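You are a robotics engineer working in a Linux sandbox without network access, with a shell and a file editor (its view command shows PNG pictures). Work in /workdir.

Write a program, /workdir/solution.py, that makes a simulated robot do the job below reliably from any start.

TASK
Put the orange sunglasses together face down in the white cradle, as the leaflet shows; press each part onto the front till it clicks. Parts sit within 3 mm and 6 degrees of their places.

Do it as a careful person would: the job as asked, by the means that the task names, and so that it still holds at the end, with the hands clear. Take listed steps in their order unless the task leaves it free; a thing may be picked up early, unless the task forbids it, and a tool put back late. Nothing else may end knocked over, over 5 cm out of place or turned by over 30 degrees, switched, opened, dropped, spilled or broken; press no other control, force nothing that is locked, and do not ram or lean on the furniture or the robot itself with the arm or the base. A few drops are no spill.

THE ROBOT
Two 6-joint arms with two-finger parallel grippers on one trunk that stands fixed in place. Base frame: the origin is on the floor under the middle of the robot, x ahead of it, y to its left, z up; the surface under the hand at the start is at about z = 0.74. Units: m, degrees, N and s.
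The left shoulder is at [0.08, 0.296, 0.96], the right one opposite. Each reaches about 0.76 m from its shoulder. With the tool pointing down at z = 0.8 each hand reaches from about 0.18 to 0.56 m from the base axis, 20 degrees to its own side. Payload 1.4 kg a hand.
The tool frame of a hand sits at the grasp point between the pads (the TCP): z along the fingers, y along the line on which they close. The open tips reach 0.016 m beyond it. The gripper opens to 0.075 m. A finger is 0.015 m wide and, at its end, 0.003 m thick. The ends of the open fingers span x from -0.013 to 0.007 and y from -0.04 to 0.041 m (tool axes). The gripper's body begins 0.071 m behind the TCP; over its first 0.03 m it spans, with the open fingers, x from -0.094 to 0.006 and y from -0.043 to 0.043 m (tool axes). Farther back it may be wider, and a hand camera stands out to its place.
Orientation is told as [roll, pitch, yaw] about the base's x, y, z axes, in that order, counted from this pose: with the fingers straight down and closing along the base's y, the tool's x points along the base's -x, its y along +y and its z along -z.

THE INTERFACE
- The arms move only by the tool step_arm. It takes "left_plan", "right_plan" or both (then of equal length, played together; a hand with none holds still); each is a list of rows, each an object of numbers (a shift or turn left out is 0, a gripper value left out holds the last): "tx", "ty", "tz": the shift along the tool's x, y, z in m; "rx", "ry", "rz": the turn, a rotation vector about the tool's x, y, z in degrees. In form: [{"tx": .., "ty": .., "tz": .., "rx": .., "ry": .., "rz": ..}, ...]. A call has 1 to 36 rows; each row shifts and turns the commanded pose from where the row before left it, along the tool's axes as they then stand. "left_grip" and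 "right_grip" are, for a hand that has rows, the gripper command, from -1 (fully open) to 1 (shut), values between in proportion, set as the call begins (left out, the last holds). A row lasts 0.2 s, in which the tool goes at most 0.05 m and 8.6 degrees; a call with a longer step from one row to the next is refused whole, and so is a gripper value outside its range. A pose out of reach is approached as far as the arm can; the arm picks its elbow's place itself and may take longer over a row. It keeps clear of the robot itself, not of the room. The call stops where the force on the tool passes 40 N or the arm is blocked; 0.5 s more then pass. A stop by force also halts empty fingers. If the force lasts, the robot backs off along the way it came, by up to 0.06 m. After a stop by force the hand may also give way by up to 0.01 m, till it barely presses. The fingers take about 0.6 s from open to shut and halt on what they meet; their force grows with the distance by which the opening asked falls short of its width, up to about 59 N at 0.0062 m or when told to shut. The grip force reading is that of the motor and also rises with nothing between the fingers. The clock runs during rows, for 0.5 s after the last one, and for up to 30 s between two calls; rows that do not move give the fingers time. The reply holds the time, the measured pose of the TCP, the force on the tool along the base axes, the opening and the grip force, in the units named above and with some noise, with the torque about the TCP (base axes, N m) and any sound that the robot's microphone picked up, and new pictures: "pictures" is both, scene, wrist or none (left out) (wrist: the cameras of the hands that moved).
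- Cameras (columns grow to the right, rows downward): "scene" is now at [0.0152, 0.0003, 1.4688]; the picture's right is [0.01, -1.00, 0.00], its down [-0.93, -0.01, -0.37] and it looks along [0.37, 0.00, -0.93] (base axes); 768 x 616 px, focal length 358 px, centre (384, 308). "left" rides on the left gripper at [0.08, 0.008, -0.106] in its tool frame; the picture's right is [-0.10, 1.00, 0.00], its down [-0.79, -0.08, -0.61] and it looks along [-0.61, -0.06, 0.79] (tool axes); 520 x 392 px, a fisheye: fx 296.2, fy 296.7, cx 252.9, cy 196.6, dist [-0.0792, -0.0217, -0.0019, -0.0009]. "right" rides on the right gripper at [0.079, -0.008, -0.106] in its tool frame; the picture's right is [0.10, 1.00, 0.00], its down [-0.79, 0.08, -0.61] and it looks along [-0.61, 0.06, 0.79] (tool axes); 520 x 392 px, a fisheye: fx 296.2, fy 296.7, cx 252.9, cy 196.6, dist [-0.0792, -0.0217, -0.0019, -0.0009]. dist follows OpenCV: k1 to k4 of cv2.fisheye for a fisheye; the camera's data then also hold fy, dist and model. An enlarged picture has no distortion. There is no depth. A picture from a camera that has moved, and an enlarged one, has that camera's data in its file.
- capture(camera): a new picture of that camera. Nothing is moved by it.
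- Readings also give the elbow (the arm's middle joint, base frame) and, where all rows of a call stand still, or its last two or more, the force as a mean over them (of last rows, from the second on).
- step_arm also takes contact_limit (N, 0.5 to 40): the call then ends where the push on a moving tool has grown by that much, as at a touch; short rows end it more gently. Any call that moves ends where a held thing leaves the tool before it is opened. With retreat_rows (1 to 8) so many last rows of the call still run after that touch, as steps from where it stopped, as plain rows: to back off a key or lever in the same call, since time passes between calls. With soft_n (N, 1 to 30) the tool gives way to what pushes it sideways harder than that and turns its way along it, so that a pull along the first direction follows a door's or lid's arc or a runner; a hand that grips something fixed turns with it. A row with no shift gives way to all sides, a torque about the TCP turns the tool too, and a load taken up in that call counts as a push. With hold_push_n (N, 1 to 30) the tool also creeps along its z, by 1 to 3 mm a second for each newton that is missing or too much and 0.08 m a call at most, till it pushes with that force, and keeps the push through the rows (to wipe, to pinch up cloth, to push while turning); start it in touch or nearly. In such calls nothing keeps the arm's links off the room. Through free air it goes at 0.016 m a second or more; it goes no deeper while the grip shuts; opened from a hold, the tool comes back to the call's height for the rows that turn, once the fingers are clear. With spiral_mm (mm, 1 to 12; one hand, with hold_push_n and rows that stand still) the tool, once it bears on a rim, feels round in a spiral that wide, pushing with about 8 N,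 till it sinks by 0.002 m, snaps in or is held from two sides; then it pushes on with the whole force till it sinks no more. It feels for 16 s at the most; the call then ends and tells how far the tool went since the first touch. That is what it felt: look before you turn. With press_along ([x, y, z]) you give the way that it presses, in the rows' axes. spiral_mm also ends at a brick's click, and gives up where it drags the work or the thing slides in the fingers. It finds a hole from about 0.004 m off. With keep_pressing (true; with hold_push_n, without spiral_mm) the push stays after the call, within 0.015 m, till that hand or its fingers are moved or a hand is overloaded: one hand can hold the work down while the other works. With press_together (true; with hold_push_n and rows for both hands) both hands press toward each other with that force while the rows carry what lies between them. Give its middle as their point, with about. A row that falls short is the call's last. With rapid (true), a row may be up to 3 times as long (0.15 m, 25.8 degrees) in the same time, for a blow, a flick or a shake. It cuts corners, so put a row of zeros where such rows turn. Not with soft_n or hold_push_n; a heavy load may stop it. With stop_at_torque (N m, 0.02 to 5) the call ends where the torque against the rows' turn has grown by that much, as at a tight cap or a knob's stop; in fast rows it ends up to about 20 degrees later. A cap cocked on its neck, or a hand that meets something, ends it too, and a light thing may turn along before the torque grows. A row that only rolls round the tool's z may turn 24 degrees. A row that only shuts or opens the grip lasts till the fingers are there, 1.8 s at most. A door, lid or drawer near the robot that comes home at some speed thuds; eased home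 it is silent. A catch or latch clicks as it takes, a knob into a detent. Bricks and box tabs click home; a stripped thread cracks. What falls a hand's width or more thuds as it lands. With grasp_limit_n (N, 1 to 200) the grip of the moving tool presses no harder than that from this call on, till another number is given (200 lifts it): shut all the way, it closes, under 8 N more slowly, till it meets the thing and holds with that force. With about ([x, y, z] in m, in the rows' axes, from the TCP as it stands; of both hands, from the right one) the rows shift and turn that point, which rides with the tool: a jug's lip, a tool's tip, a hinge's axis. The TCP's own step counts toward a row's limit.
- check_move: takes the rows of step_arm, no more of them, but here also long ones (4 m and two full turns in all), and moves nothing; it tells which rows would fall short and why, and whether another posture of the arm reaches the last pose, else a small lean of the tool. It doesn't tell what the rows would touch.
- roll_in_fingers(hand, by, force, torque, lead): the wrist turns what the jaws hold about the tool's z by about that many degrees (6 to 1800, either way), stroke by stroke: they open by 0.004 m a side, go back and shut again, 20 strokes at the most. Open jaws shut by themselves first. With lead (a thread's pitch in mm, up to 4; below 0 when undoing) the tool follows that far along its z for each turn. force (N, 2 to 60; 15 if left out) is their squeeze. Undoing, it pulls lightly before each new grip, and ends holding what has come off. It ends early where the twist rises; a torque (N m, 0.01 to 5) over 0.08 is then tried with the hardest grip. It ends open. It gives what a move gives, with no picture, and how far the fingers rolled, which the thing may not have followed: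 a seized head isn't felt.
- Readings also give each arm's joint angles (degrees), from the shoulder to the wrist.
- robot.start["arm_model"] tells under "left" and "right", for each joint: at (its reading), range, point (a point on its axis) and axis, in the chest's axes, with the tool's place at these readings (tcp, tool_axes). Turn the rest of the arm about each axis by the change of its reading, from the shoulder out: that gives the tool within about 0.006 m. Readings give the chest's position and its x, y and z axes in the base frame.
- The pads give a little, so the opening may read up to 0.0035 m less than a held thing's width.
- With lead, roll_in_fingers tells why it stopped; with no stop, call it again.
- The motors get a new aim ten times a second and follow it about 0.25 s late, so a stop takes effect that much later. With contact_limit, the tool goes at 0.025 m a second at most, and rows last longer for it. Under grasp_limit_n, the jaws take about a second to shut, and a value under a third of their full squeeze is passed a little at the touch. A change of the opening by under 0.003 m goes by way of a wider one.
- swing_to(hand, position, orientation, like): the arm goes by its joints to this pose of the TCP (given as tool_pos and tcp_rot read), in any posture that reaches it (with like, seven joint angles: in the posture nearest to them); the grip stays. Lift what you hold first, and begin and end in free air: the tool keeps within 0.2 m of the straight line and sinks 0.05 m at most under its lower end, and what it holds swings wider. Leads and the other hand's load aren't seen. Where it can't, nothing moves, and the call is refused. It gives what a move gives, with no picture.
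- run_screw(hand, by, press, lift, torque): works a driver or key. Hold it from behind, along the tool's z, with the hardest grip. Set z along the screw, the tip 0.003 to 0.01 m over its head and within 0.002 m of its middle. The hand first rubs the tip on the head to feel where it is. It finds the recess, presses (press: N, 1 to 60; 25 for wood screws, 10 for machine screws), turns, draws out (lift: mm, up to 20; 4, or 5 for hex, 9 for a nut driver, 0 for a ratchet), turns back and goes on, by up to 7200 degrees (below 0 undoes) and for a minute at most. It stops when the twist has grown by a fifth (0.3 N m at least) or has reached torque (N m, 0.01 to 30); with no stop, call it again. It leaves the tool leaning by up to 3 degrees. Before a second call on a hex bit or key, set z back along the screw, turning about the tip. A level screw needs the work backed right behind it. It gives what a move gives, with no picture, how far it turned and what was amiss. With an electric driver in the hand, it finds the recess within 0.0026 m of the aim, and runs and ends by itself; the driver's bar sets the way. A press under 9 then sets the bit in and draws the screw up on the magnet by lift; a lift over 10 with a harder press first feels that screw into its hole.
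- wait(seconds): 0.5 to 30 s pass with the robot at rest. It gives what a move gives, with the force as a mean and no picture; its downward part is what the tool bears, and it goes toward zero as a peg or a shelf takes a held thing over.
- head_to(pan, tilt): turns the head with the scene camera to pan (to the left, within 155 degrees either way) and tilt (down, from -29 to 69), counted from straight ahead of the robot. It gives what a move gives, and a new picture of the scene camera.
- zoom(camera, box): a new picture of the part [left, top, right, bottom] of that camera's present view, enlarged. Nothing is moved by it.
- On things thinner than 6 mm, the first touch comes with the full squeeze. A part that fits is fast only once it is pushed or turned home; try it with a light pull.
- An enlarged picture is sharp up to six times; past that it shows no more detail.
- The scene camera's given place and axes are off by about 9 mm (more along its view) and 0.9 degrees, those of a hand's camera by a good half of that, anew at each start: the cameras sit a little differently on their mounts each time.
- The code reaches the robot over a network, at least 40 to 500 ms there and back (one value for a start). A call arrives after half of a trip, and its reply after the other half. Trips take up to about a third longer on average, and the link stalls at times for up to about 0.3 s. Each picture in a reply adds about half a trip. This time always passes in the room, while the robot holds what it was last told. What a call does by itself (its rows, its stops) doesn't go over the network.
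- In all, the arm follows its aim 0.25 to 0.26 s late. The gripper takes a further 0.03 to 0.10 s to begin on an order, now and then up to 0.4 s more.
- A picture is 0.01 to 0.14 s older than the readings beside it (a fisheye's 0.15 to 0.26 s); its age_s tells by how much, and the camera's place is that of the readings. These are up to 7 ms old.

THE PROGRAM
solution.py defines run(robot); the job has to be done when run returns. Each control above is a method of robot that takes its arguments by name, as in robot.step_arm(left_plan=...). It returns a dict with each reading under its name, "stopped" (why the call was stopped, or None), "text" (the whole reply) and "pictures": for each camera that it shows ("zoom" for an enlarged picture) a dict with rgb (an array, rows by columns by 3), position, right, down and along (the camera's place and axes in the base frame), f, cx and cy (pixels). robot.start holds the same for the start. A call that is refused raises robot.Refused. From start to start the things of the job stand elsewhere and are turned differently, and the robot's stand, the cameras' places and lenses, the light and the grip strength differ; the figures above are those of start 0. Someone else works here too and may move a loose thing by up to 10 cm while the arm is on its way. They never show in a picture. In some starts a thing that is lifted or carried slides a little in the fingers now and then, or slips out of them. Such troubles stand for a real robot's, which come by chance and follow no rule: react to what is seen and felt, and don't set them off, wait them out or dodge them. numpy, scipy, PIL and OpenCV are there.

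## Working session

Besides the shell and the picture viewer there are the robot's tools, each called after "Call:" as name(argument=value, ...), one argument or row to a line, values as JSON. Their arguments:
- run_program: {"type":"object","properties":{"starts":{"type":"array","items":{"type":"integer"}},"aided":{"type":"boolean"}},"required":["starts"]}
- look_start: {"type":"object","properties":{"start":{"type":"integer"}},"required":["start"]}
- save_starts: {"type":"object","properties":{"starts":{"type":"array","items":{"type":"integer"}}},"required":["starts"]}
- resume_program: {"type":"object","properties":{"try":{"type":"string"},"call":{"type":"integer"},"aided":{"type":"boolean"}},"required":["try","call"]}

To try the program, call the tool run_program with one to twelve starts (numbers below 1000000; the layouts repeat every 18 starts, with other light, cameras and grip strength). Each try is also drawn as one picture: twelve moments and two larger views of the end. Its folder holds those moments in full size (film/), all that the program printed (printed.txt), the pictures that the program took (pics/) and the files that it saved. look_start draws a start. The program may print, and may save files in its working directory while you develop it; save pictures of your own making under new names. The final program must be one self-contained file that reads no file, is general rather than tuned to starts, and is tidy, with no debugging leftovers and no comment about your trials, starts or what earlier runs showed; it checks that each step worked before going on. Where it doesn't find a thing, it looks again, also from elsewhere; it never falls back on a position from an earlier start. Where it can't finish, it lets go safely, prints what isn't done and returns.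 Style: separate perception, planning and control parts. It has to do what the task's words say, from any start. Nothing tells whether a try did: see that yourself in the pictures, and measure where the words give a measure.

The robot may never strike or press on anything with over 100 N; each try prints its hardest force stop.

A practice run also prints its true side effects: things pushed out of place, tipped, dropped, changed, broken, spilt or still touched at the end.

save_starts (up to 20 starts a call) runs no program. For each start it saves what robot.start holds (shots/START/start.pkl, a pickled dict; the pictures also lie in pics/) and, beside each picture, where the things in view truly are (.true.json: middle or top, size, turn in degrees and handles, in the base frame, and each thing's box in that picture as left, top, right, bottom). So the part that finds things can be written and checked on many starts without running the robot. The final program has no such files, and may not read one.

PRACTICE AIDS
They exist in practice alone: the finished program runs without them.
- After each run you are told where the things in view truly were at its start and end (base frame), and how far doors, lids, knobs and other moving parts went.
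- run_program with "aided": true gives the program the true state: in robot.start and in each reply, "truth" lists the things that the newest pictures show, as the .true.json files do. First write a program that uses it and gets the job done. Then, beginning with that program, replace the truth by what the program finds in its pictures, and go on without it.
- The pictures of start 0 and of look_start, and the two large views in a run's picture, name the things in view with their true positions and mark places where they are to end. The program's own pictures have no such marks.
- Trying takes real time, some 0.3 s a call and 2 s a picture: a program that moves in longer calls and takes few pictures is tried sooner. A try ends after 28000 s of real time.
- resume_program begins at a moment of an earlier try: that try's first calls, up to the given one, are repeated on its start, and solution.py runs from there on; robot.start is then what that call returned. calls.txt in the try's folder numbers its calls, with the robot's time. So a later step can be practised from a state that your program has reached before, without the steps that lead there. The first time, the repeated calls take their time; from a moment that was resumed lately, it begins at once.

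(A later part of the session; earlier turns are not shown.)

```bash
cd /workdir && cat src/45_plan.py src/50_hand.py; cat dev/x_askew.py dev/hook.py
```

```text
# ======================================================================================
# Planning: grips and routes
# ======================================================================================

DOWN = pose([[0, -1, 0], [-1, 0, 0], [0, 0, -1]])  # the tool over a part, its camera toward the part's -y
FINGER_CORNER = np.array([0.007, 0.0, 0.016])  # the lowest corner of a leaning fingertip
CLUTTER_Z = TABLE_Z + 0.04  # all but the temples and the leaflet lie under this height
LIFT, HIGH_LIFT = 0.028, 0.11
FULL_OPENING = 0.0752
STOP_COST = 18.0  # of setting a part down to grip it anew, in degrees of strain


class Step:
    """A part to put in (lengths given in millimetres).

    It has a seat on the front, a depth by which it goes in, a height at which it hangs free of
    all, and a move from its seat (as seen from the hand) after which it would stand on something
    firm, with the leeway that it has there.
    """

    def __init__(self, kind, seat, depth, hover, beside=None, leeway=1.5):
        self.kind, self.seat, self.beside = kind, shift(*np.array(seat) * MM), beside
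        self.depth, self.hover, self.leeway = depth * MM, hover * MM, leeway * MM
        self.name = {1: "right ", 0: "", -1: "left "}[np.sign(seat[0])] + kind.name


STEPS = [Step(FRONT, (0, 0, 0), WALL_Z, 7, turn("z", 5)),
         *[Step(LENS, (side * LENS_X, 0, LEDGE_Z), FACE_Z - LEDGE_Z, 14) for side in SIDES],
         Step(PAD, (0, 11.5, FACE_Z), PEG, 11, shift(0.004)),
         Step(BAR, (0, 26, FACE_Z), PEG, 16, shift(0, 0.007)),
         *[Step(TEMPLE, (-side * 67.5, 15, SOCKET_Z), TANG, 14, shift(-side * 0.005, -0.034, (WALL_Z - SOCKET_Z) * MM), 3)
           for side in SIDES]]


def raised(place, height):
    return shift(z=height) @ place


class Grip:
    """A way to hold a part: the tool's pose in the part's frame, and the openings (given in millimetres).

    The fingers lean away from the hand's camera, and may roll to one side. Not every grip leaves
    room to put the part in its seat; the others serve to fetch it.
    """

    def __init__(self, heading, lean, forward, height, width=0, clearance=0, roll=0, fits_seat=True, reach=45):
        self.heading, self.lean, self.slant = heading, lean, max(lean, -2 * lean) + 2 * abs(roll)
        self.fits_seat, self.reach = fits_seat and not roll and lean >= 0, reach * MM
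        height += abs(roll) / 8 + max(0, -lean) / 5
        self.width, self.opening = width * MM, (width + 2 * clearance) * MM
        self.tool = (turn("z", heading) @ shift(0, forward * MM, height * MM) @ DOWN
                     @ turn("x", roll) @ turn("y", -lean) @ shift(*-FINGER_CORNER))
        self.standoff = self.tool @ shift(z=-self.reach)


def grips_of(kind, lean):
    """The grips on a kind of part at one lean."""
    sin, cos = np.sin(np.radians(lean)), np.cos(np.radians(lean))
    rolls = (0,) if lean % 10 else (0, 12, -12)
    if kind is FRONT and 0 <= lean <= 25:  # by the bridge, through the rims
        return [Grip(heading, lean, 0.15 * lean - 7, 0.7, 21.5, 6) for heading in (0, 180)]
    if kind is LENS and lean <= 25:  # by its long edges, or by its ends
        return ([Grip(heading, lean, 0.1 * lean - 7.5, 1.2, 40.7, 6) for heading in (90, -90)]
                + [Grip(heading, lean, 0.1 * lean - 7.5, 1.2, 51.7, 6, fits_seat=False) for heading in (0, 180)])
    if kind is PAD and lean <= 40:  # by its body, short of the legs
        return ([Grip(0, lean, 9 * sin / cos - 4, 3.5, 12.9, 7, roll) for roll in rolls]
                + [Grip(180, lean, min(0.36 * lean - 13.5, -7), 3.5, 12.9, 8, roll) for roll in rolls])
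    if kind is BAR and lean <= 40:  # beside its middle, where the nose pad leaves room, or by an end
        return ([Grip(heading, lean, 9 + 9.5 * sin / cos, 3.5, 9, 7) for heading in (90, -90)]
                + [Grip(heading, lean, -26, 3.5, 9, 7, roll, False) for heading in (90, -90) for roll in rolls]
                + [Grip(heading, lean, 28, 3.5, 9, 7, 0, False) for heading in (90, -90) if lean <= 10])
    if kind is TEMPLE and lean >= 10:  # as low as its hook allows
        return [Grip(0, lean, 8 * sin - 7 * cos, 74 - 7 * sin - 8 * cos, 5, 13, reach=85)]
    return []


class Load:
    """A part in the fingers: its pose in the tool's frame, how it was taken, and the opening that holds it."""

    def __init__(self, kind, place, grip, source, width):
        self.kind, self.place, self.grip, self.source, self.width = kind, place, grip, source, width
        self.gauged = False  # whether a touch has shown how far it reaches out of the fingers

    def squared(self):
        """The pose with the part's flat sides laid against the pads."""
        if self.kind in (FRONT, LENS):
            return self.place
        ideal, pinch = inverse(self.grip.tool), self.grip.tool @ shift(*FINGER_CORNER)
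        off = to_twist(shift(*-FINGER_CORNER) @ self.place @ pinch) * [1, 0, 1, 0, 1, 0]
        return shift(*FINGER_CORNER) @ from_twist(off) @ shift(*-FINGER_CORNER) @ ideal

    def slack(self, slide, swivel):
        """How the part may move, along and about its own axes: flat sides keep lying against the pads."""
        if self.kind in (FRONT, LENS):
            return np.r_[slide, swivel, swivel, 0.05]
        if self.kind is TEMPLE:  # a swivel looks like a slide, and is told from it by touch
            return np.array([0.001, 0.0002, 0.002, 0.002, 0.015, 0.005])
        across = np.abs(self.grip.tool[:3, 1]) > 0.7
        return np.r_[np.where(across, 0.001, slide), np.where(across, swivel, [0.015, 0.015, 0.03])]

    def raise_foot(self, rise, camera):
        """Corrects the pose along a camera's ray, so that the part rises. A temple swivels between the pads."""
        ray = unit(self.place[:3, 3] - camera[:3, 3])
        by = ray * rise / (ray @ self.place[:3, 2])
        swivel = (by @ self.place[:3, 1]) / self.grip.tool[2, 3] * (self.kind is TEMPLE)
        self.place = shift(*by) @ self.place @ turn("x", np.degrees(swivel))

    def box(self):
        points = apply(self.place, self.kind.whole.points)
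        return np.array([points.min(0), points.max(0)])


def hand_boxes(opening):
    """Boxes round the fingertips, the fingers, the body, the wrist and the camera (tool frame)."""
    half = opening / 2
    return [np.array(box) for box in (
        [[-0.015, -half - 0.005, 0.005], [0.008, half + 0.005, 0.016]],
        [[-0.035, -half - 0.010, -0.015], [0.008, half + 0.010, 0.005]],
        [[-0.054, -half - 0.018, -0.035], [0.008, half + 0.018, -0.015]],
        [[-0.075, -half - 0.027, -0.065], [0.008, half + 0.027, -0.035]],
        [[-0.096, -0.046, -0.280], [0.012, 0.046, -0.065]],
        [[0.012, -0.025, -0.135], [0.105, 0.025, -0.088]])]


def corners_at(tools, boxes):
    """For each pose of the tool, where the corners of its boxes are."""
    corners = np.array([[x, y, z] for box in boxes for x in box[:, 0] for y in box[:, 1] for z in box[:, 2]])
    return corners @ tools[:, :3, :3].transpose(0, 2, 1) + tools[:, None, :3, 3]


def leaflet_points(foot):
    across, up = np.meshgrid(np.linspace(-0.5, 0.5, 22), np.linspace(0, 1, 15))
    points = np.stack([across * LEAFLET_WIDTH, up * LEAFLET_DEPTH / 2, up * LEAFLET_HEIGHT], -1)
    return apply(foot, points.reshape(-1, 3))


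def gap_to(obstacles, tools, boxes):
    """For each pose of the tool, the least distance from its boxes to the obstacles' points."""
    gaps = np.ones(len(tools))
    if len(obstacles):
        local = ((obstacles[None] - tools[:, None, :3, 3]) @ tools[:, :3, :3]).astype(np.float32)
        for low, high in np.float32(boxes):
            outside = np.maximum(np.maximum(low - local, local - high), 0)
            gaps = np.minimum(gaps, np.sqrt(np.einsum("tpc,tpc->tp", outside, outside).min(1)))
    return gaps


def clears_body(chain, angles, boxes):
    """For each posture, whether the boxes keep off the plate that the arms stand on, and off the shoulders."""
    x, y, z = np.moveaxis(corners_at(chain.forward(angles, as_read=True)[0], boxes), -1, 0)
    plate = (x < 0.168) & (z < 0.848)
    shoulder = (np.hypot(np.maximum(x - 0.08, 0), np.abs(y) - 0.296) < 0.056 - 0.25 * np.abs(z - 0.965)) & (z < 1.04)
    return ~np.any(plate | shoulder, 1)


def is_blinded(tools):
    """For each pose of the tool, whether the top of that plate lies between its camera and its fingertips."""
    sight = np.linspace([0.08, 0, -0.106], [0.025, 0, 0.03], 12)
    x, _, z = np.moveaxis(corners_at(tools, np.stack([sight, sight], 1)), -1, 0)
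    return np.any((x < 0.172) & (z < 0.882), 1)


def height_to_spare(tools, boxes):
    """How far the boxes keep over the low things, but for a cone round each end of the way."""
    paths = corners_at(tools, boxes)
    floor = np.full(paths.shape[:2], CLUTTER_Z + 0.012)
    for end in (paths[0], paths[-1]):
        away = np.linalg.norm(paths[..., :2] - end[:, :2], axis=2)
        floor = np.minimum(floor, end[:, 2] - 0.003 + 1.2 * np.maximum(away - 0.015, 0))
    return (paths[..., 2] - floor).min()


def between(postures, step):
    """Postures along straight lines through the given ones, at most step degrees apart."""
    legs = [np.linspace(a, b, int(np.abs(b - a).max() / step) + 2)[1:] for a, b in zip(postures, postures[1:])]
    return np.vstack([postures[0], *legs])


def plan_route(chain, start, goal, boxes, obstacles):
    """The lowest way from one posture to another that keeps clear of everything, or None."""
    def detour(part, shoulder, elbow):
        return np.clip(start + part * (goal - start) + [0, -shoulder, elbow, shoulder - elbow, 0, 0], *chain.limits)

    routes = [[start, goal]] + [[start, detour(ease, shoulder, elbow), detour(1 - ease, shoulder, elbow), goal]
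                                for shoulder, elbow in DETOURS for ease in (0.15, 0.0)]
    ends = gap_to(obstacles, chain.forward([start, goal])[0], boxes)
    for wanted in (0.03, 0.012):
        for route in routes:
            postures = between(route, 2.0)
            tools = chain.forward(postures)[0]
            from_ends = np.linalg.norm(tools[:, None, :3, 3] - tools[[0, -1], :3, 3], axis=2)
            needed = np.minimum(wanted, (0.7 * ends + 0.3 * from_ends).min(1))
            if (height_to_spare(tools, boxes) >= 0 and np.all(gap_to(obstacles, tools, boxes) >= needed)
                    and np.all(clears_body(chain, postures, boxes) | (from_ends.min(1) < 0.02))):
                return route
    return None


DETOURS = sorted(((shoulder, elbow) for shoulder in (2, 5, 8, 12, 18, 26, 36, 48) for elbow in (-12, 0, 10, 22, 36, 52)),
                 key=lambda item: item[0] + 0.3 * abs(item[1] - 0.5 * item[0]))


def strain_of(chain, tools, opening, obstacles):
    """How awkward each pose of the tool is for the arm, in degrees; infinite where it won't do.

    A nearly straight elbow counts as awkward, as the arm then stops less exactly.
    """
    flat = tools.reshape(-1, 4, 4)
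    angles, reached = chain.solve(flat)
    spare = np.minimum(angles - chain.limits[0], chain.limits[1] - angles).min(1)
    strain = np.maximum(0, 8 - spare) + 0.7 * np.maximum(0, EASY_ELBOW_BEND - angles[:, 2]) + 100 * is_blinded(flat)
    boxes = hand_boxes(opening)
    if reached.any():
        reached[reached] = (gap_to(obstacles, flat[reached], boxes) > 0.01) & clears_body(chain, angles[reached], boxes)
    return np.where(reached, strain, np.inf).reshape(tools.shape[:-2])


def crowding(clutter, tools, opening):
    """For each pose of the tool, how deep the low things reach into the wedge of its fingers."""
    x, y, z = np.moveaxis((clutter[None] - tools[:, None, :3, 3]) @ tools[:, :3, :3], -1, 0)
    back = FINGER_CORNER[2] - z
    depths = [back, 0.007 - x, 0.73 * (x + 0.004 + 0.94 * back), opening / 2 + 0.003 + 0.27 * back - np.abs(y)]
    return np.max(np.min(depths, 0) + 0.003, 1, initial=0)


class Transfer:
    """A hand and a grip that take a part from its source to its seat, or to a stop on the way."""

    def __init__(self, hand, grip, source, stop, cost):
        self.hand, self.grip, self.source, self.stop, self.cost = hand, grip, source, stop, cost


def easiest_transfer(hands, kind, source, seat, stops, obstacles, clutter, failed):
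    """The first of the easiest series of up to three transfers, or None. What keeps failing is shunned."""
    grips = [grip for lean in range(-15, 60, 5) for grip in grips_of(kind, lean)]
    flips = [turn("z", flip) for flip in range(0, 360, kind.period)]
    places = np.array([[place @ flip for flip in flips] for place in (source, seat, *stops)])
    tools = places[:, :, None] @ np.array([grip.tool for grip in grips])
    tools = np.stack([tools, raised(tools, LIFT), tools @ shift(z=-grips[0].reach)])
    strains = np.array([strain_of(hand.chain, tools, grips[0].opening, obstacles).max(0) for hand in hands])
    strains += [0.5 * grip.slant for grip in grips]  # by hand, place, flip and grip
    crowded = crowding(clutter, tools[0, 0].reshape(-1, 4, 4), grips[0].opening).reshape(len(flips), -1)
    strains[:, 0] += np.minimum(crowded / MM * 8, 100)
    strains[:, 0] += [[[25 * sum(tried.hand is hand and tried.grip.heading == grip.heading for tried in failed[1:])
                        for grip in grips]] for hand in hands]
    strains[:, 1] = np.where([grip.fits_seat for grip in grips], 2.5 * strains[:, 1], np.inf)
    costs = 0.4 * (strains.min(2)[:, :, None] + strains[:, None, :, 0])  # by hand, from, to and grip
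    legs = costs.min((0, 3))
    onward = legs[:, 1] + STOP_COST
    onward = np.minimum(onward, (legs + onward).min(1) + STOP_COST)
    onward[:2] = np.inf, 0
    totals = costs[:, 0] + onward[:, None]
    hand, stop, grip = np.unravel_index(np.argmin(totals), totals.shape)
    if not np.isfinite(totals.min()):
        return None
    return Transfer(hands[hand], grips[grip], places[0, np.argmin(strains[hand, 0, :, grip])],
                    None if stop == 1 else places[stop, 0], totals.min())


def plan_transfer(hands, kind, source, seat, spots, obstacles, clutter, failed):
    """The way to take a part to its seat: directly if that is easy, else by a free spot of the table."""
    direct = easiest_transfer(hands, kind, source, seat, [], obstacles, clutter, failed)
    if direct and direct.cost < STOP_COST + 5 or kind is TEMPLE:
        return direct
    stops = [shift(*spot) @ turn("z", yaw) @ shift(*-kind.shape.middle[:2])
             for spot in spots for yaw in range(0, kind.period, 30)]
    return easiest_transfer(hands, kind, source, seat, stops, obstacles, clutter, failed)


def plan_viewpoint(chain, point, obstacles, headings=(0, 25, -25, 50, -50, 90, -90)):
    """A pose of the tool from which its camera sees a point past the open fingertips, or None."""
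    outward = point[:2] - chain.points[0, :2]
    bearing = np.degrees(np.arctan2(outward[1], outward[0]))
    tools = np.array([shift(*point) @ turn("z", bearing - 90 + heading) @ DOWN @ turn("y", -lean) @ shift(-0.01, 0, -back)
                      for lean in range(0, 45, 10) for back in (0.085, 0.135, 0.185) for heading in headings])
    usable = strain_of(chain, tools, FULL_OPENING + 0.03, obstacles) < 100
    return tools[np.argmax(usable)] if usable.any() else None


def plan_touch(hands, front, opening, obstacles):
    """The hand and the pose of its tool that most easily set a fingertip on each lens, or None."""
    grips = [Grip(0, lean, -5, LEDGE_Z + 4) for lean in range(0, 45, 5)]
    tools = np.array([front @ grip.tool for grip in grips])
    strains = np.array([strain_of(hand.chain, np.stack([tools, raised(tools, HIGH_LIFT)]), opening, obstacles).max(0)
                        for hand in hands]) + [0.5 * grip.slant for grip in grips]
    hand, grip = np.unravel_index(np.argmin(strains), strains.shape)
    return (hands[hand], tools[grip]) if np.isfinite(strains.min()) else None

# ======================================================================================
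# Control: one arm with its gripper
# ======================================================================================

STILL = {"tz": 0.0}
SWING = np.array([1.4, 0, 0, 0, 1.4, 1.4])  # takes up the play and friction of the joints that a lift leaves alone
TOUCH_LAG, TOUCH_FORCE = 0.002, 6.0  # a tool that trails its aim so far, or bears so much, rests on something


class Trouble(Exception):
    """A step did not work out; the job looks again and retries."""


class Link:
    """Passes calls on to the robot, and counts the parts that it hears click in and pop out."""

    def __init__(self, robot):
        self.robot, self.start, self.clicks, self.pops = robot, robot.start, 0, 0

    def __getattr__(self, name):
        def call(**arguments):
            try:
                reply = getattr(self.robot, name)(**arguments)
            except self.robot.Refused as refusal:
                raise Trouble(f"{name} was refused: {refusal}") from refusal
            heard = " ".join(line for line in reply["text"].splitlines() if line.startswith("heard"))
            self.clicks += heard.count("snap") + heard.count("click")
            self.pops += heard.count("pop")
            if 'pop' in heard: note('POP')
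            return reply

        return call


def row_between(start, end):
    step = inverse(start) @ end
    return dict(zip(("tx", "ty", "tz", "rx", "ry", "rz"),
                    map(float, np.r_[step[:3, 3], np.degrees(rotation_vector(step))])))


def rows_between(start, end, step):
    """Rows along a straight line, each at most step metres long."""
    twist = to_twist(inverse(start) @ end)
    count = int(max(np.linalg.norm(twist[:3]) / step, np.linalg.norm(twist[3:]) / (3 * step))) + 1
    places = [start @ from_twist(twist * part) for part in np.linspace(0, 1, count + 1)]
    return [row_between(a, b) for a, b in zip(places, places[1:])]


class Hand:
    """Moves one tool. Poses are true ones, as far as the chain's errors are known."""

    def __init__(self, robot, side):
        self.robot, self.side = robot, side
        self.chain = Chain(robot.start, side)
        self.reply = robot.start
        self.eye = Eye(robot, self)
        self.load = None
        self.bound_for = None  # after a descent, where the tool would read if nothing held it back

    def reading(self, name):
        return self.reply[f"{self.side}_{name}"]

    @property
    def angles(self):
        return np.array(self.reading("joint angles"))[JOINTS]

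    @property
    def opening(self):
        return self.reading("opening")

    @property
    def read_tool(self):
        rotation = Rotation.from_euler("xyz", self.reading("tcp_rot"), degrees=True).as_matrix()
        return pose(rotation @ np.diag([-1.0, 1.0, -1.0]), self.reading("tool_pos"))

    @property
    def tool(self):
        return self.chain.correction(self.angles) @ self.read_tool

    @property
    def tip_height(self):
        half = self.opening / 2 + 0.002
        return apply(self.tool, [[x, y, 0.016] for x in (-0.004, 0.007) for y in (-half, half)])[:, 2].min()

    @property
    def origin(self):
        """The pose, as read, from which the next rows count."""
        return self.read_tool if self.bound_for is None else self.bound_for

    @property
    def lag(self):
        return self.read_tool[2, 3] - self.origin[2, 3]

    def as_read(self, goal):
        return inverse(self.chain.correction(self.chain.solve(goal)[0])) @ goal

    def play(self, rows, opening=None, **options):
        """Runs rows; it is trouble if the robot stops them or the load gets lost."""
        if opening is not None:
            options[f"{self.side}_grip"] = float(np.clip(1 - 2 * opening / FULL_OPENING, -1, 1))
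        if any(row is not STILL for row in rows):
            self.bound_for = None
        for first in range(0, len(rows), 36):
            self.reply = self.robot.step_arm(**{f"{self.side}_plan": rows[first:first + 36]}, **options)
            if self.load and self.opening < self.load.width - 0.003:
                lost, self.load = self.load, None
                raise Trouble(f"the {lost.kind.name} slipped out of the fingers")
            if "out of reach" in self.reply["text"]:
                raise Trouble(f"the {self.side} hand fell short")
            if self.reply["stopped"]:
                raise Trouble(f"the {self.side} hand was stopped: {self.reply['stopped']}")

    def follow(self, route, opening=None):
        """Goes through postures."""
        tools = self.chain.forward(between(route, 3.5), as_read=True)[0]
        rows = [row for a, b in zip(tools, tools[1:]) for row in rows_between(a, b, 0.045)]
        self.play(rows + [STILL] * 2, opening)

    def glide(self, goal, step=0.008):
        """Goes along a straight line."""
        self.play(rows_between(self.origin, self.as_read(goal), step) + [STILL] * 2)

    def swoop(self, aim, run_up, way=UP, step=0.004):
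        """Comes in on a pose briskly and from the same side in every joint, so that friction repeats."""
        top = shift(*way * run_up) @ aim
        angles = self.chain.solve(top)[0]
        here, aside = self.chain.forward(np.vstack([angles, angles + SWING]), as_read=True)[0]
        start, top, end = self.origin, self.as_read(top), self.as_read(aim)
        aside = top @ inverse(here) @ aside
        out = shift(*way * max(0.0, way @ (top - start)[:3, 3])) @ start
        self.play(rows_between(start, out, 0.012) + rows_between(out, aside, 0.02) + [STILL]
                  + rows_between(aside, top, 0.02) + [STILL]
                  + rows_between(top, end, step) + [STILL] * 2)
        short = (self.read_tool - end)[2, 3]
        if short > TOUCH_LAG and self.reading("ft_force")[2] > TOUCH_FORCE:
            self.bound_for = raised(self.read_tool, -short)

    def aim_for(self, goal, gain):
        """A pose that makes up for that part of the present miss of a goal."""
        return self.tool @ from_twist(gain * to_twist(inverse(self.tool) @ goal))

    def is_at(self, goal, sideways=0.0016, in_height=0.0016):
        miss = (self.tool - goal)[:3, 3]
        return np.linalg.norm(miss[:2]) < sideways and abs(miss[2]) < in_height

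    def settle(self, goal):
        """Comes down on a goal till the readings agree with it."""
        for gain in (1.0, 1.0, 0.7, 0.6):
            self.swoop(self.aim_for(goal, gain), 0.014)
            if self.is_at(goal):
                break

    def push(self, motion):
        """Goes on by a small motion in the base frame. What holds the tool back is pressed the harder for it."""
        start = self.origin
        sent = self.chain.correction(self.angles) @ start
        end = self.as_read(motion @ sent) @ inverse(self.as_read(sent)) @ start
        self.play(rows_between(start, end, 0.0025) + [STILL] * 2)
        self.bound_for = end

    def descend(self, distance):
        self.push(shift(z=-distance))

    def land(self, gap):
        """Goes down till it rests on what is thought to lie so far below; tells whether it does."""
        for distance in [gap + 0.0035] + [0.0025] * 6:
            self.descend(distance)
            note('land', round(self.lag * 1e3, 1), self.reading('ft_force'))
            if self.lag > TOUCH_LAG:
                return True
        return False

    def press(self, force, travel):
        """Presses down ever harder till something clicks, or the force or the travel is used up; tells which."""
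        floor, clicks = self.read_tool[2, 3] - travel, self.robot.clicks
        while (self.robot.clicks == clicks and self.reading("ft_force")[2] < force and self.lag < force / 1200
               and self.read_tool[2, 3] > floor):
            self.descend(0.004)
            note('press', round(self.lag * 1e3, 1), self.reading('ft_force'), self.robot.clicks - clicks)
        return self.robot.clicks > clicks

    def shut(self, force):
        self.play([STILL] * 8, 0.0, grasp_limit_n=force)

    def open_to(self, opening):
        self.play([STILL] * 4, opening)

    def release(self):
        """Takes the pressure off, lets go of the load and draws back."""
        if self.lag > TOUCH_LAG:
            self.glide(self.tool)
        load, self.load = self.load, None
        self.open_to(load.width + (0.02 if load.kind is TEMPLE else 0.007))
        self.glide(self.tool @ shift(z=-load.grip.reach) if load.kind is TEMPLE else raised(self.tool, LIFT))

_insert=Handling.insert
def _ins(self):
    if self.kind is not FRONT: return _insert(self)
    hand=self.hand
    self.bench.travel(hand, raised(self.seat @ inverse(hand.load.place), LIFT));self.follow_load();self.look()
    off=shift(0.002,0.004)@turn('z',3.5)
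    h=self.hover(off,0.0045,0.0015,False);hand.land(h-self.step.depth);self.work.play=levelled(off@self.look(off));hand.release()
Handling.insert=_ins
Handling.check_front=lambda self,strict:None
_rec=Bench.recentre
def _re(self,hand):
    if len(self.work.done)==5 and self.work.cradle[1,3]>0.09: return
    _rec(self,hand)
Bench.recentre=_re

# ---------------------------------------------------------------- development only
import pickle as _pk, time as _tm, traceback as _tb
from PIL import Image as _Im
_FITS=[];_N=[0];_T0=[0]
def tw(M): return np.round(to_twist(M)*[1e3,1e3,1e3,57.3,57.3,57.3],1)
def pw(M): return f"({M[0,3]*1e3:.1f},{M[1,3]*1e3:.1f},{M[2,3]*1e3:.1f} yaw {yaw_of(M):.1f} tilt {tilt_of(M):.1f})"
class _Proxy:
    def __init__(s,r): s._r=r;s.start=r.start;s.Refused=r.Refused;s.truth=r.start.get('truth');s.log=open('trace.txt','w')
    def __getattr__(s,n):
        f=getattr(s._r,n)
        def g(**k):
            r=f(**k);_N[0]+=1
            for c,p in (r.get('pictures') or {}).items(): p['tag']=f'p{_T0[0]}';_T0[0]+=1
            if r.get('truth'): s.truth=r['truth']
            if n not in('zoom','capture','head_to','check_move'):
                sd='left' if 'left_plan' in k else 'right'
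                extra=[l for l in r['text'].split('\n') if not l.startswith(('left_','right_','time_s','chest','head','truth','left joints','right joints'))]
                print(_N[0],n,sd,{a:(len(b) if a.endswith('plan') else np.round(b,2).tolist()) for a,b in k.items()},'t',r['time_s'],r.get(sd+'_tool_pos'),r.get(sd+'_ft_force'),r.get(sd+'_opening'),r.get(sd+'_grip_force'),r['stopped'],extra,file=s.log,flush=True)
            return r
        return g
_vi=View.__init__
def _vinit(s,p,*a): _vi(s,p,*a);s.gain=a[0] if a else 1.0;s.tag=p.get('tag','000')
View.__init__=_vinit
_refine=refine;_acquire=acquire;_depth=[0]
def _record(sights,fit,prior,slack):
    ims=[]
    for v in {id(x[1]):x[1] for x in sights}.values():
        im=np.clip(v.rgb,0,255).astype(np.uint8).copy()
        for sh,vv,h in sights:
            if vv is v:
                px,_=v.project_edges(*sh.contour_points(fit.place,sh.contour(v,fit.place,h)))
                for u in px: cv2.circle(im,tuple(np.round(u*8).astype(int)),6,(0,255,255),-1,cv2.LINE_AA,3)
        cv2.putText(im,f'{len(_FITS)} {v.tag} {fit.support:.2f} {fit.count} {np.round(getattr(fit,"swells",np.zeros(1))*1e3,2)}',(4,24),0,.8,(255,255,0),2);ims.append(im)
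    w=sum(i.shape[1] for i in ims);out=np.zeros((max(i.shape[0] for i in ims),w,3),np.uint8);x=0
    for i in ims: out[:i.shape[0],x:x+i.shape[1]]=i;x+=i.shape[1]
    _Im.fromarray(out).save(f'fit_{len(_FITS):03d}.jpg',quality=88)
    _FITS.append(dict(tags=[x[1].tag for x in sights],tones=[x[0].tone for x in sights],gain=[x[1].gain for x in sights],place=fit.place,prior=prior,slack=slack,swells=getattr(fit,"swells",None),support=fit.support,count=fit.count,hidden=[None if x[2] is None else np.packbits(x[2]>0) for x in sights]))
def refine(sights,place,prior,slack,*a,**k):
    f=_refine(sights,place,prior,slack,*a,**k)
    if not _depth[0]:_record(sights,f,prior,slack)
    return f
def acquire(sights,place,span,yaws,slack,*a,**k):
    _depth[0]+=1
    try: f=_acquire(sights,place,span,yaws,slack,*a,**k)
    finally:_depth[0]-=1
    _record(sights,f,place,slack);return f
_run=run
def run(robot):
    try: _run(_Proxy(robot))
    except Exception: print(_tb.format_exc());_b.print(_tb.format_exc()[-200:])
    finally: _pk.dump(_FITS,open('fits.pkl','wb'))
    if robot.start.get('truth'):
        for t in robot.head_to(pan=0,tilt=57)['truth']:
            if t['name'] in('frame front','sun lens','nose pad','brow bar','temple arm'): print('END',t['name'],t['centre'],t['yaw'],t['tilt'])
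import builtins as _b
_LOG=[]
def print(*a,file=None,**k):
    if not _LOG:_LOG.append(open("log.txt","w"))
    _b.print(*a,file=file or _LOG[0],flush=True)
def note(*a):
    if a[0] is None: a[1].swells=a[2];return
    print(f'[{_N[0]} f{len(_FITS)-1} p{_T0[0]-1}]',*a)
```

Call:
run_program(
  starts=[58,45],
  aided=true,
)

```text
start 58: the program ran to its end; ended at 856 s after 409 calls; force stops 0; side effects: none; picture: runs/027_start58/film.png
truly, at the start (base frame, m): frame front middle [0.485, 0.251, 0.771], turned -56.0 degrees; sun lens middle [0.252, 0.279, 0.766], turned -88.0 degrees; sun lens middle [0.256, 0.189, 0.766], turned -88.0 degrees; nose pad middle [0.348, -0.143, 0.746], turned 25.0 degrees; brow bar middle [0.547, 0.054, 0.746], turned 73.0 degrees; temple arm middle [0.48, -0.109, 0.82], turned -84.0 degrees; temple arm middle [0.487, -0.169, 0.82], turned -84.0 degrees; lens holder middle [0.254, 0.234, 0.752], turned -88.0 degrees; frame rest middle [0.483, 0.249, 0.752], turned -56.0 degrees; leaflet middle [0.71, 0.139, 0.873], turned -81.0 degrees; temple holder middle [0.492, -0.138, 0.75], turned -84.0 degrees
truly, at the end (base frame, m): frame front middle [0.41, 0.095, 0.771], turned -89.0 degrees; sun lens middle [0.408, 0.06, 0.769], turned 90.0 degrees; sun lens middle [0.407, 0.129, 0.768], turned -90.0 degrees; nose pad middle [0.412, 0.095, 0.775], turned -91.0 degrees; brow bar middle [0.433, 0.095, 0.775], turned -90.0 degrees; temple arm middle [0.466, -0.1, 0.756], turned -97.0 degrees; temple arm middle [0.48, -0.169, 0.82], turned -84.0 degrees; lens holder middle [0.254, 0.234, 0.752], turned -88.0 degrees; frame rest middle [0.483, 0.249, 0.752], turned -56.0 degrees

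start 45: the program ran to its end; ended at 402 s after 185 calls; force stops 0; side effects: none; picture: runs/027_start45/film.png
truly, at the start (base frame, m): frame front middle [0.422, 0.308, 0.771], turned -87.0 degrees; sun lens middle [0.226, 0.322, 0.766], turned -95.0 degrees; sun lens middle [0.219, 0.233, 0.766], turned -95.0 degrees; nose pad middle [0.211, -0.074, 0.746], turned -67.0 degrees; brow bar middle [0.446, -0.024, 0.746], turned 48.0 degrees; temple arm middle [0.304, -0.175, 0.82], turned -96.0 degrees; temple arm middle [0.298, -0.235, 0.82], turned -96.0 degrees; frame rest middle [0.419, 0.307, 0.752], turned -87.0 degrees; temple holder middle [0.31, -0.206, 0.75], turned -96.0 degrees; lens holder middle [0.222, 0.277, 0.752], turned -95.0 degrees; leaflet middle [0.598, 0.051, 0.873], turned -89.0 degrees
truly, at the end (base frame, m): frame front middle [0.36, 0.05, 0.769], turned -90.0 degrees; sun lens middle [0.358, 0.015, 0.767], turned -89.0 degrees; sun lens middle [0.357, 0.084, 0.767], turned 87.0 degrees; nose pad middle [0.211, -0.074, 0.746], turned -67.0 degrees; brow bar middle [0.446, -0.024, 0.746], turned 48.0 degrees; temple arm middle [0.304, -0.175, 0.82], turned -96.0 degrees; temple arm middle [0.298, -0.235, 0.82], turned -96.0 degrees; lens holder middle [0.222, 0.277, 0.752], turned -95.0 degrees; frame rest middle [0.419, 0.307, 0.752], turned -87.0 degrees; temple holder middle [0.31, -0.206, 0.75], turned -96.0 degrees; temple bar middle [0.385, 0.78, 0.748], turned -90.0 degrees; temple bar middle [0.493, 0.78, 0.748], turned -90.0 degrees
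```

```bash
cd /workdir && python3 dev/brief.py 027; ls runs/027_start58 | head -20; tail -5 runs/027_start45/log.txt; cat runs/027_start45/printed.txt | head; cat runs/027_start58/printed.txt | head
```

```text
##### 027_start45
 [32 f15] front left 0 0 0 : sssL(-0.,-1.1,0.4)  3x(-0.2,-0.4,7.) 1x(0.3,-0.,2.1) 
 [57 f30] right lens left 0 -90 0 : ssssL(-0.2,-0.1,1.)  5x(-0.6,0.1,4.1) D4.4 F6! 
 [93 f61] left lens left 0 -90 0 : sssL(-0.4,-0.,0.6)  5x(-0.3,-0.7,4.) D3.0 ** [121 f88] the cradle is not to be seen 
 [127 f89] left lens left 0 -90 0 : s** [131 f91] the lens is not where it was 
 [137 f92] left lens right 10 90 7 : sss** [144 f95] the fingers missed the lens 
 [150 f96] left lens left 0 -90 10 : sssss** [162 f101] the lens slipped out of the fingers 
 [168 f102] left lens right 10 90 17 : sssss** [180 f107] the lens slipped out of the fingers 
   Stopped, as the lens slipped out of the fingers. Not fitted: left lens, nose pad, brow bar, left temple, right temple.
   END frame front [0.36, 0.05, 0.769] -90.0 0
   END sun lens [0.358, 0.015, 0.767] -89.0 0
   END sun lens [0.357, 0.084, 0.767] 87.0 0
   END nose pad [0.211, -0.074, 0.746] -67.0 0
   END brow bar [0.446, -0.024, 0.746] 48.0 0
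   END temple arm [0.304, -0.175, 0.82] -96.0 0
   END temple arm [0.298, -0.235, 0.82] -96.0 0
##### 027_start58
 [33 f16] front left 0 0 0 : sssL(-0.1,-0.8,1.1)  2x(-0.8,0.3,6.4) 1x(-0.3,-0.1,2.) 
 [57 f29] right lens left 0 -90 0 : sssL(-0.,0.1,1.2)  5x(-0.3,0.3,4.5) D3.9 F8! 
 [93 f59] left lens left 0 -90 0 : sssL(1.2,-0.,-0.2)  5x(-0.3,-0.1,5.) D2.5 F6! 
 [129 f91] nose pad right 30 0 21 : ssS-2.2 ssL(-0.1,-0.9,-0.2)  3x(-0.6,-0.4,11.4) 1x(-0.7,0.3,6.7) G-0.9 1x(-0.1,0.2,6.2) D2.0 1x(-0.5,0.1,1.3) F2 P9! 
 [171 f126] brow bar left 0 -90 29 (348.0,-68.0,740.0 yaw 30.0: sssL(0.9,0.6,1.4) 
 [190 f132] brow bar left 0 -90 0 : sssL(2.1,-0.1,0.4)  4x(0.,0.7,10.7) 1x(-0.5,1.6,5.7) G0.1 4x(0.5,0.2,9.) D1.1! 
 [227 f175] left temple left 45 0 37 : sssssL(0.8,-3.,-9.7)  2x(-0.2,1.7,17.1) L(0.6,-3.,-12.) 1x(0.4,7.6,-5.4) G14.4 L(-0.2,-22.2,1.4) 2x(0.3,-0.2,11.) D3.9 1x(1.8,6.4,7.7)  2x(-0.5,-0.1,11.2) D4.4 1x(1.,6.3,8.2) L(-0.6,-26.6,1.4) 5x(-0.6,0.4,11.6) D2.6 1x(0.3,7.6,5.8) P2 P3 P5 P6  2x(0.9,1.6,13.1) L(-0.2,-31.8,3.5) 1x(0.8,5.4,8.1) G0.9  5x(0.5,0.1,11.6) D3.7 1x(0.3,1.1,7.2)  2x(-1.,-1.3,12.5)  1x(-1.2,1.6,9.) G0.0  2x(0.4,-0.3,11.6) D5.4 1x(0.8,4.3,8.7) L(-0.3,-38.7,6.2) 5x(-0.2,-0.,9.4) D2.7 1x(1.2,4.1,5.6) P2 P4 P2 P7  ** [350 f342] the cradle is not to be seen 
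 [362 f344] left temple right 50 0 37 : ssssL(0.1,-0.1,-0.6)  ** [377 f352] the cradle is not to be seen 
 [389 f354] left temple left 25 0 19 : ** [391 f355] the temple is not where it was ** [398 f357] the temple is out of reach 
 [402 f360] left temple left 30 0 33 : ** [404 f361] the temple is not where it was 
   Stopped, as the temple is not where it was. Not fitted: left temple, right temple.
   END frame front [0.41, 0.095, 0.771] -89.0 1
   END sun lens [0.408, 0.06, 0.769] 90.0 1
   END sun lens [0.407, 0.129, 0.768] -90.0 1
   END nose pad [0.412, 0.095, 0.775] -91.0 1
   END brow bar [0.433, 0.095, 0.775] -90.0 1
   END temple arm [0.466, -0.1, 0.756] -97.0 91
   END temple arm [0.48, -0.169, 0.82] -84.0 6
calls.txt
film
film.png
fit_000.jpg
fit_001.jpg
fit_002.jpg
fit_003.jpg
fit_004.jpg
fit_005.jpg
fit_006.jpg
fit_007.jpg
fit_008.jpg
fit_009.jpg
fit_010.jpg
fit_011.jpg
fit_012.jpg
fit_013.jpg
fit_014.jpg
fit_015.jpg
fit_016.jpg
END sun lens [0.357, 0.084, 0.767] 87.0 0
END nose pad [0.211, -0.074, 0.746] -67.0 0
END brow bar [0.446, -0.024, 0.746] 48.0 0
END temple arm [0.304, -0.175, 0.82] -96.0 0
END temple arm [0.298, -0.235, 0.82] -96.0 0
```

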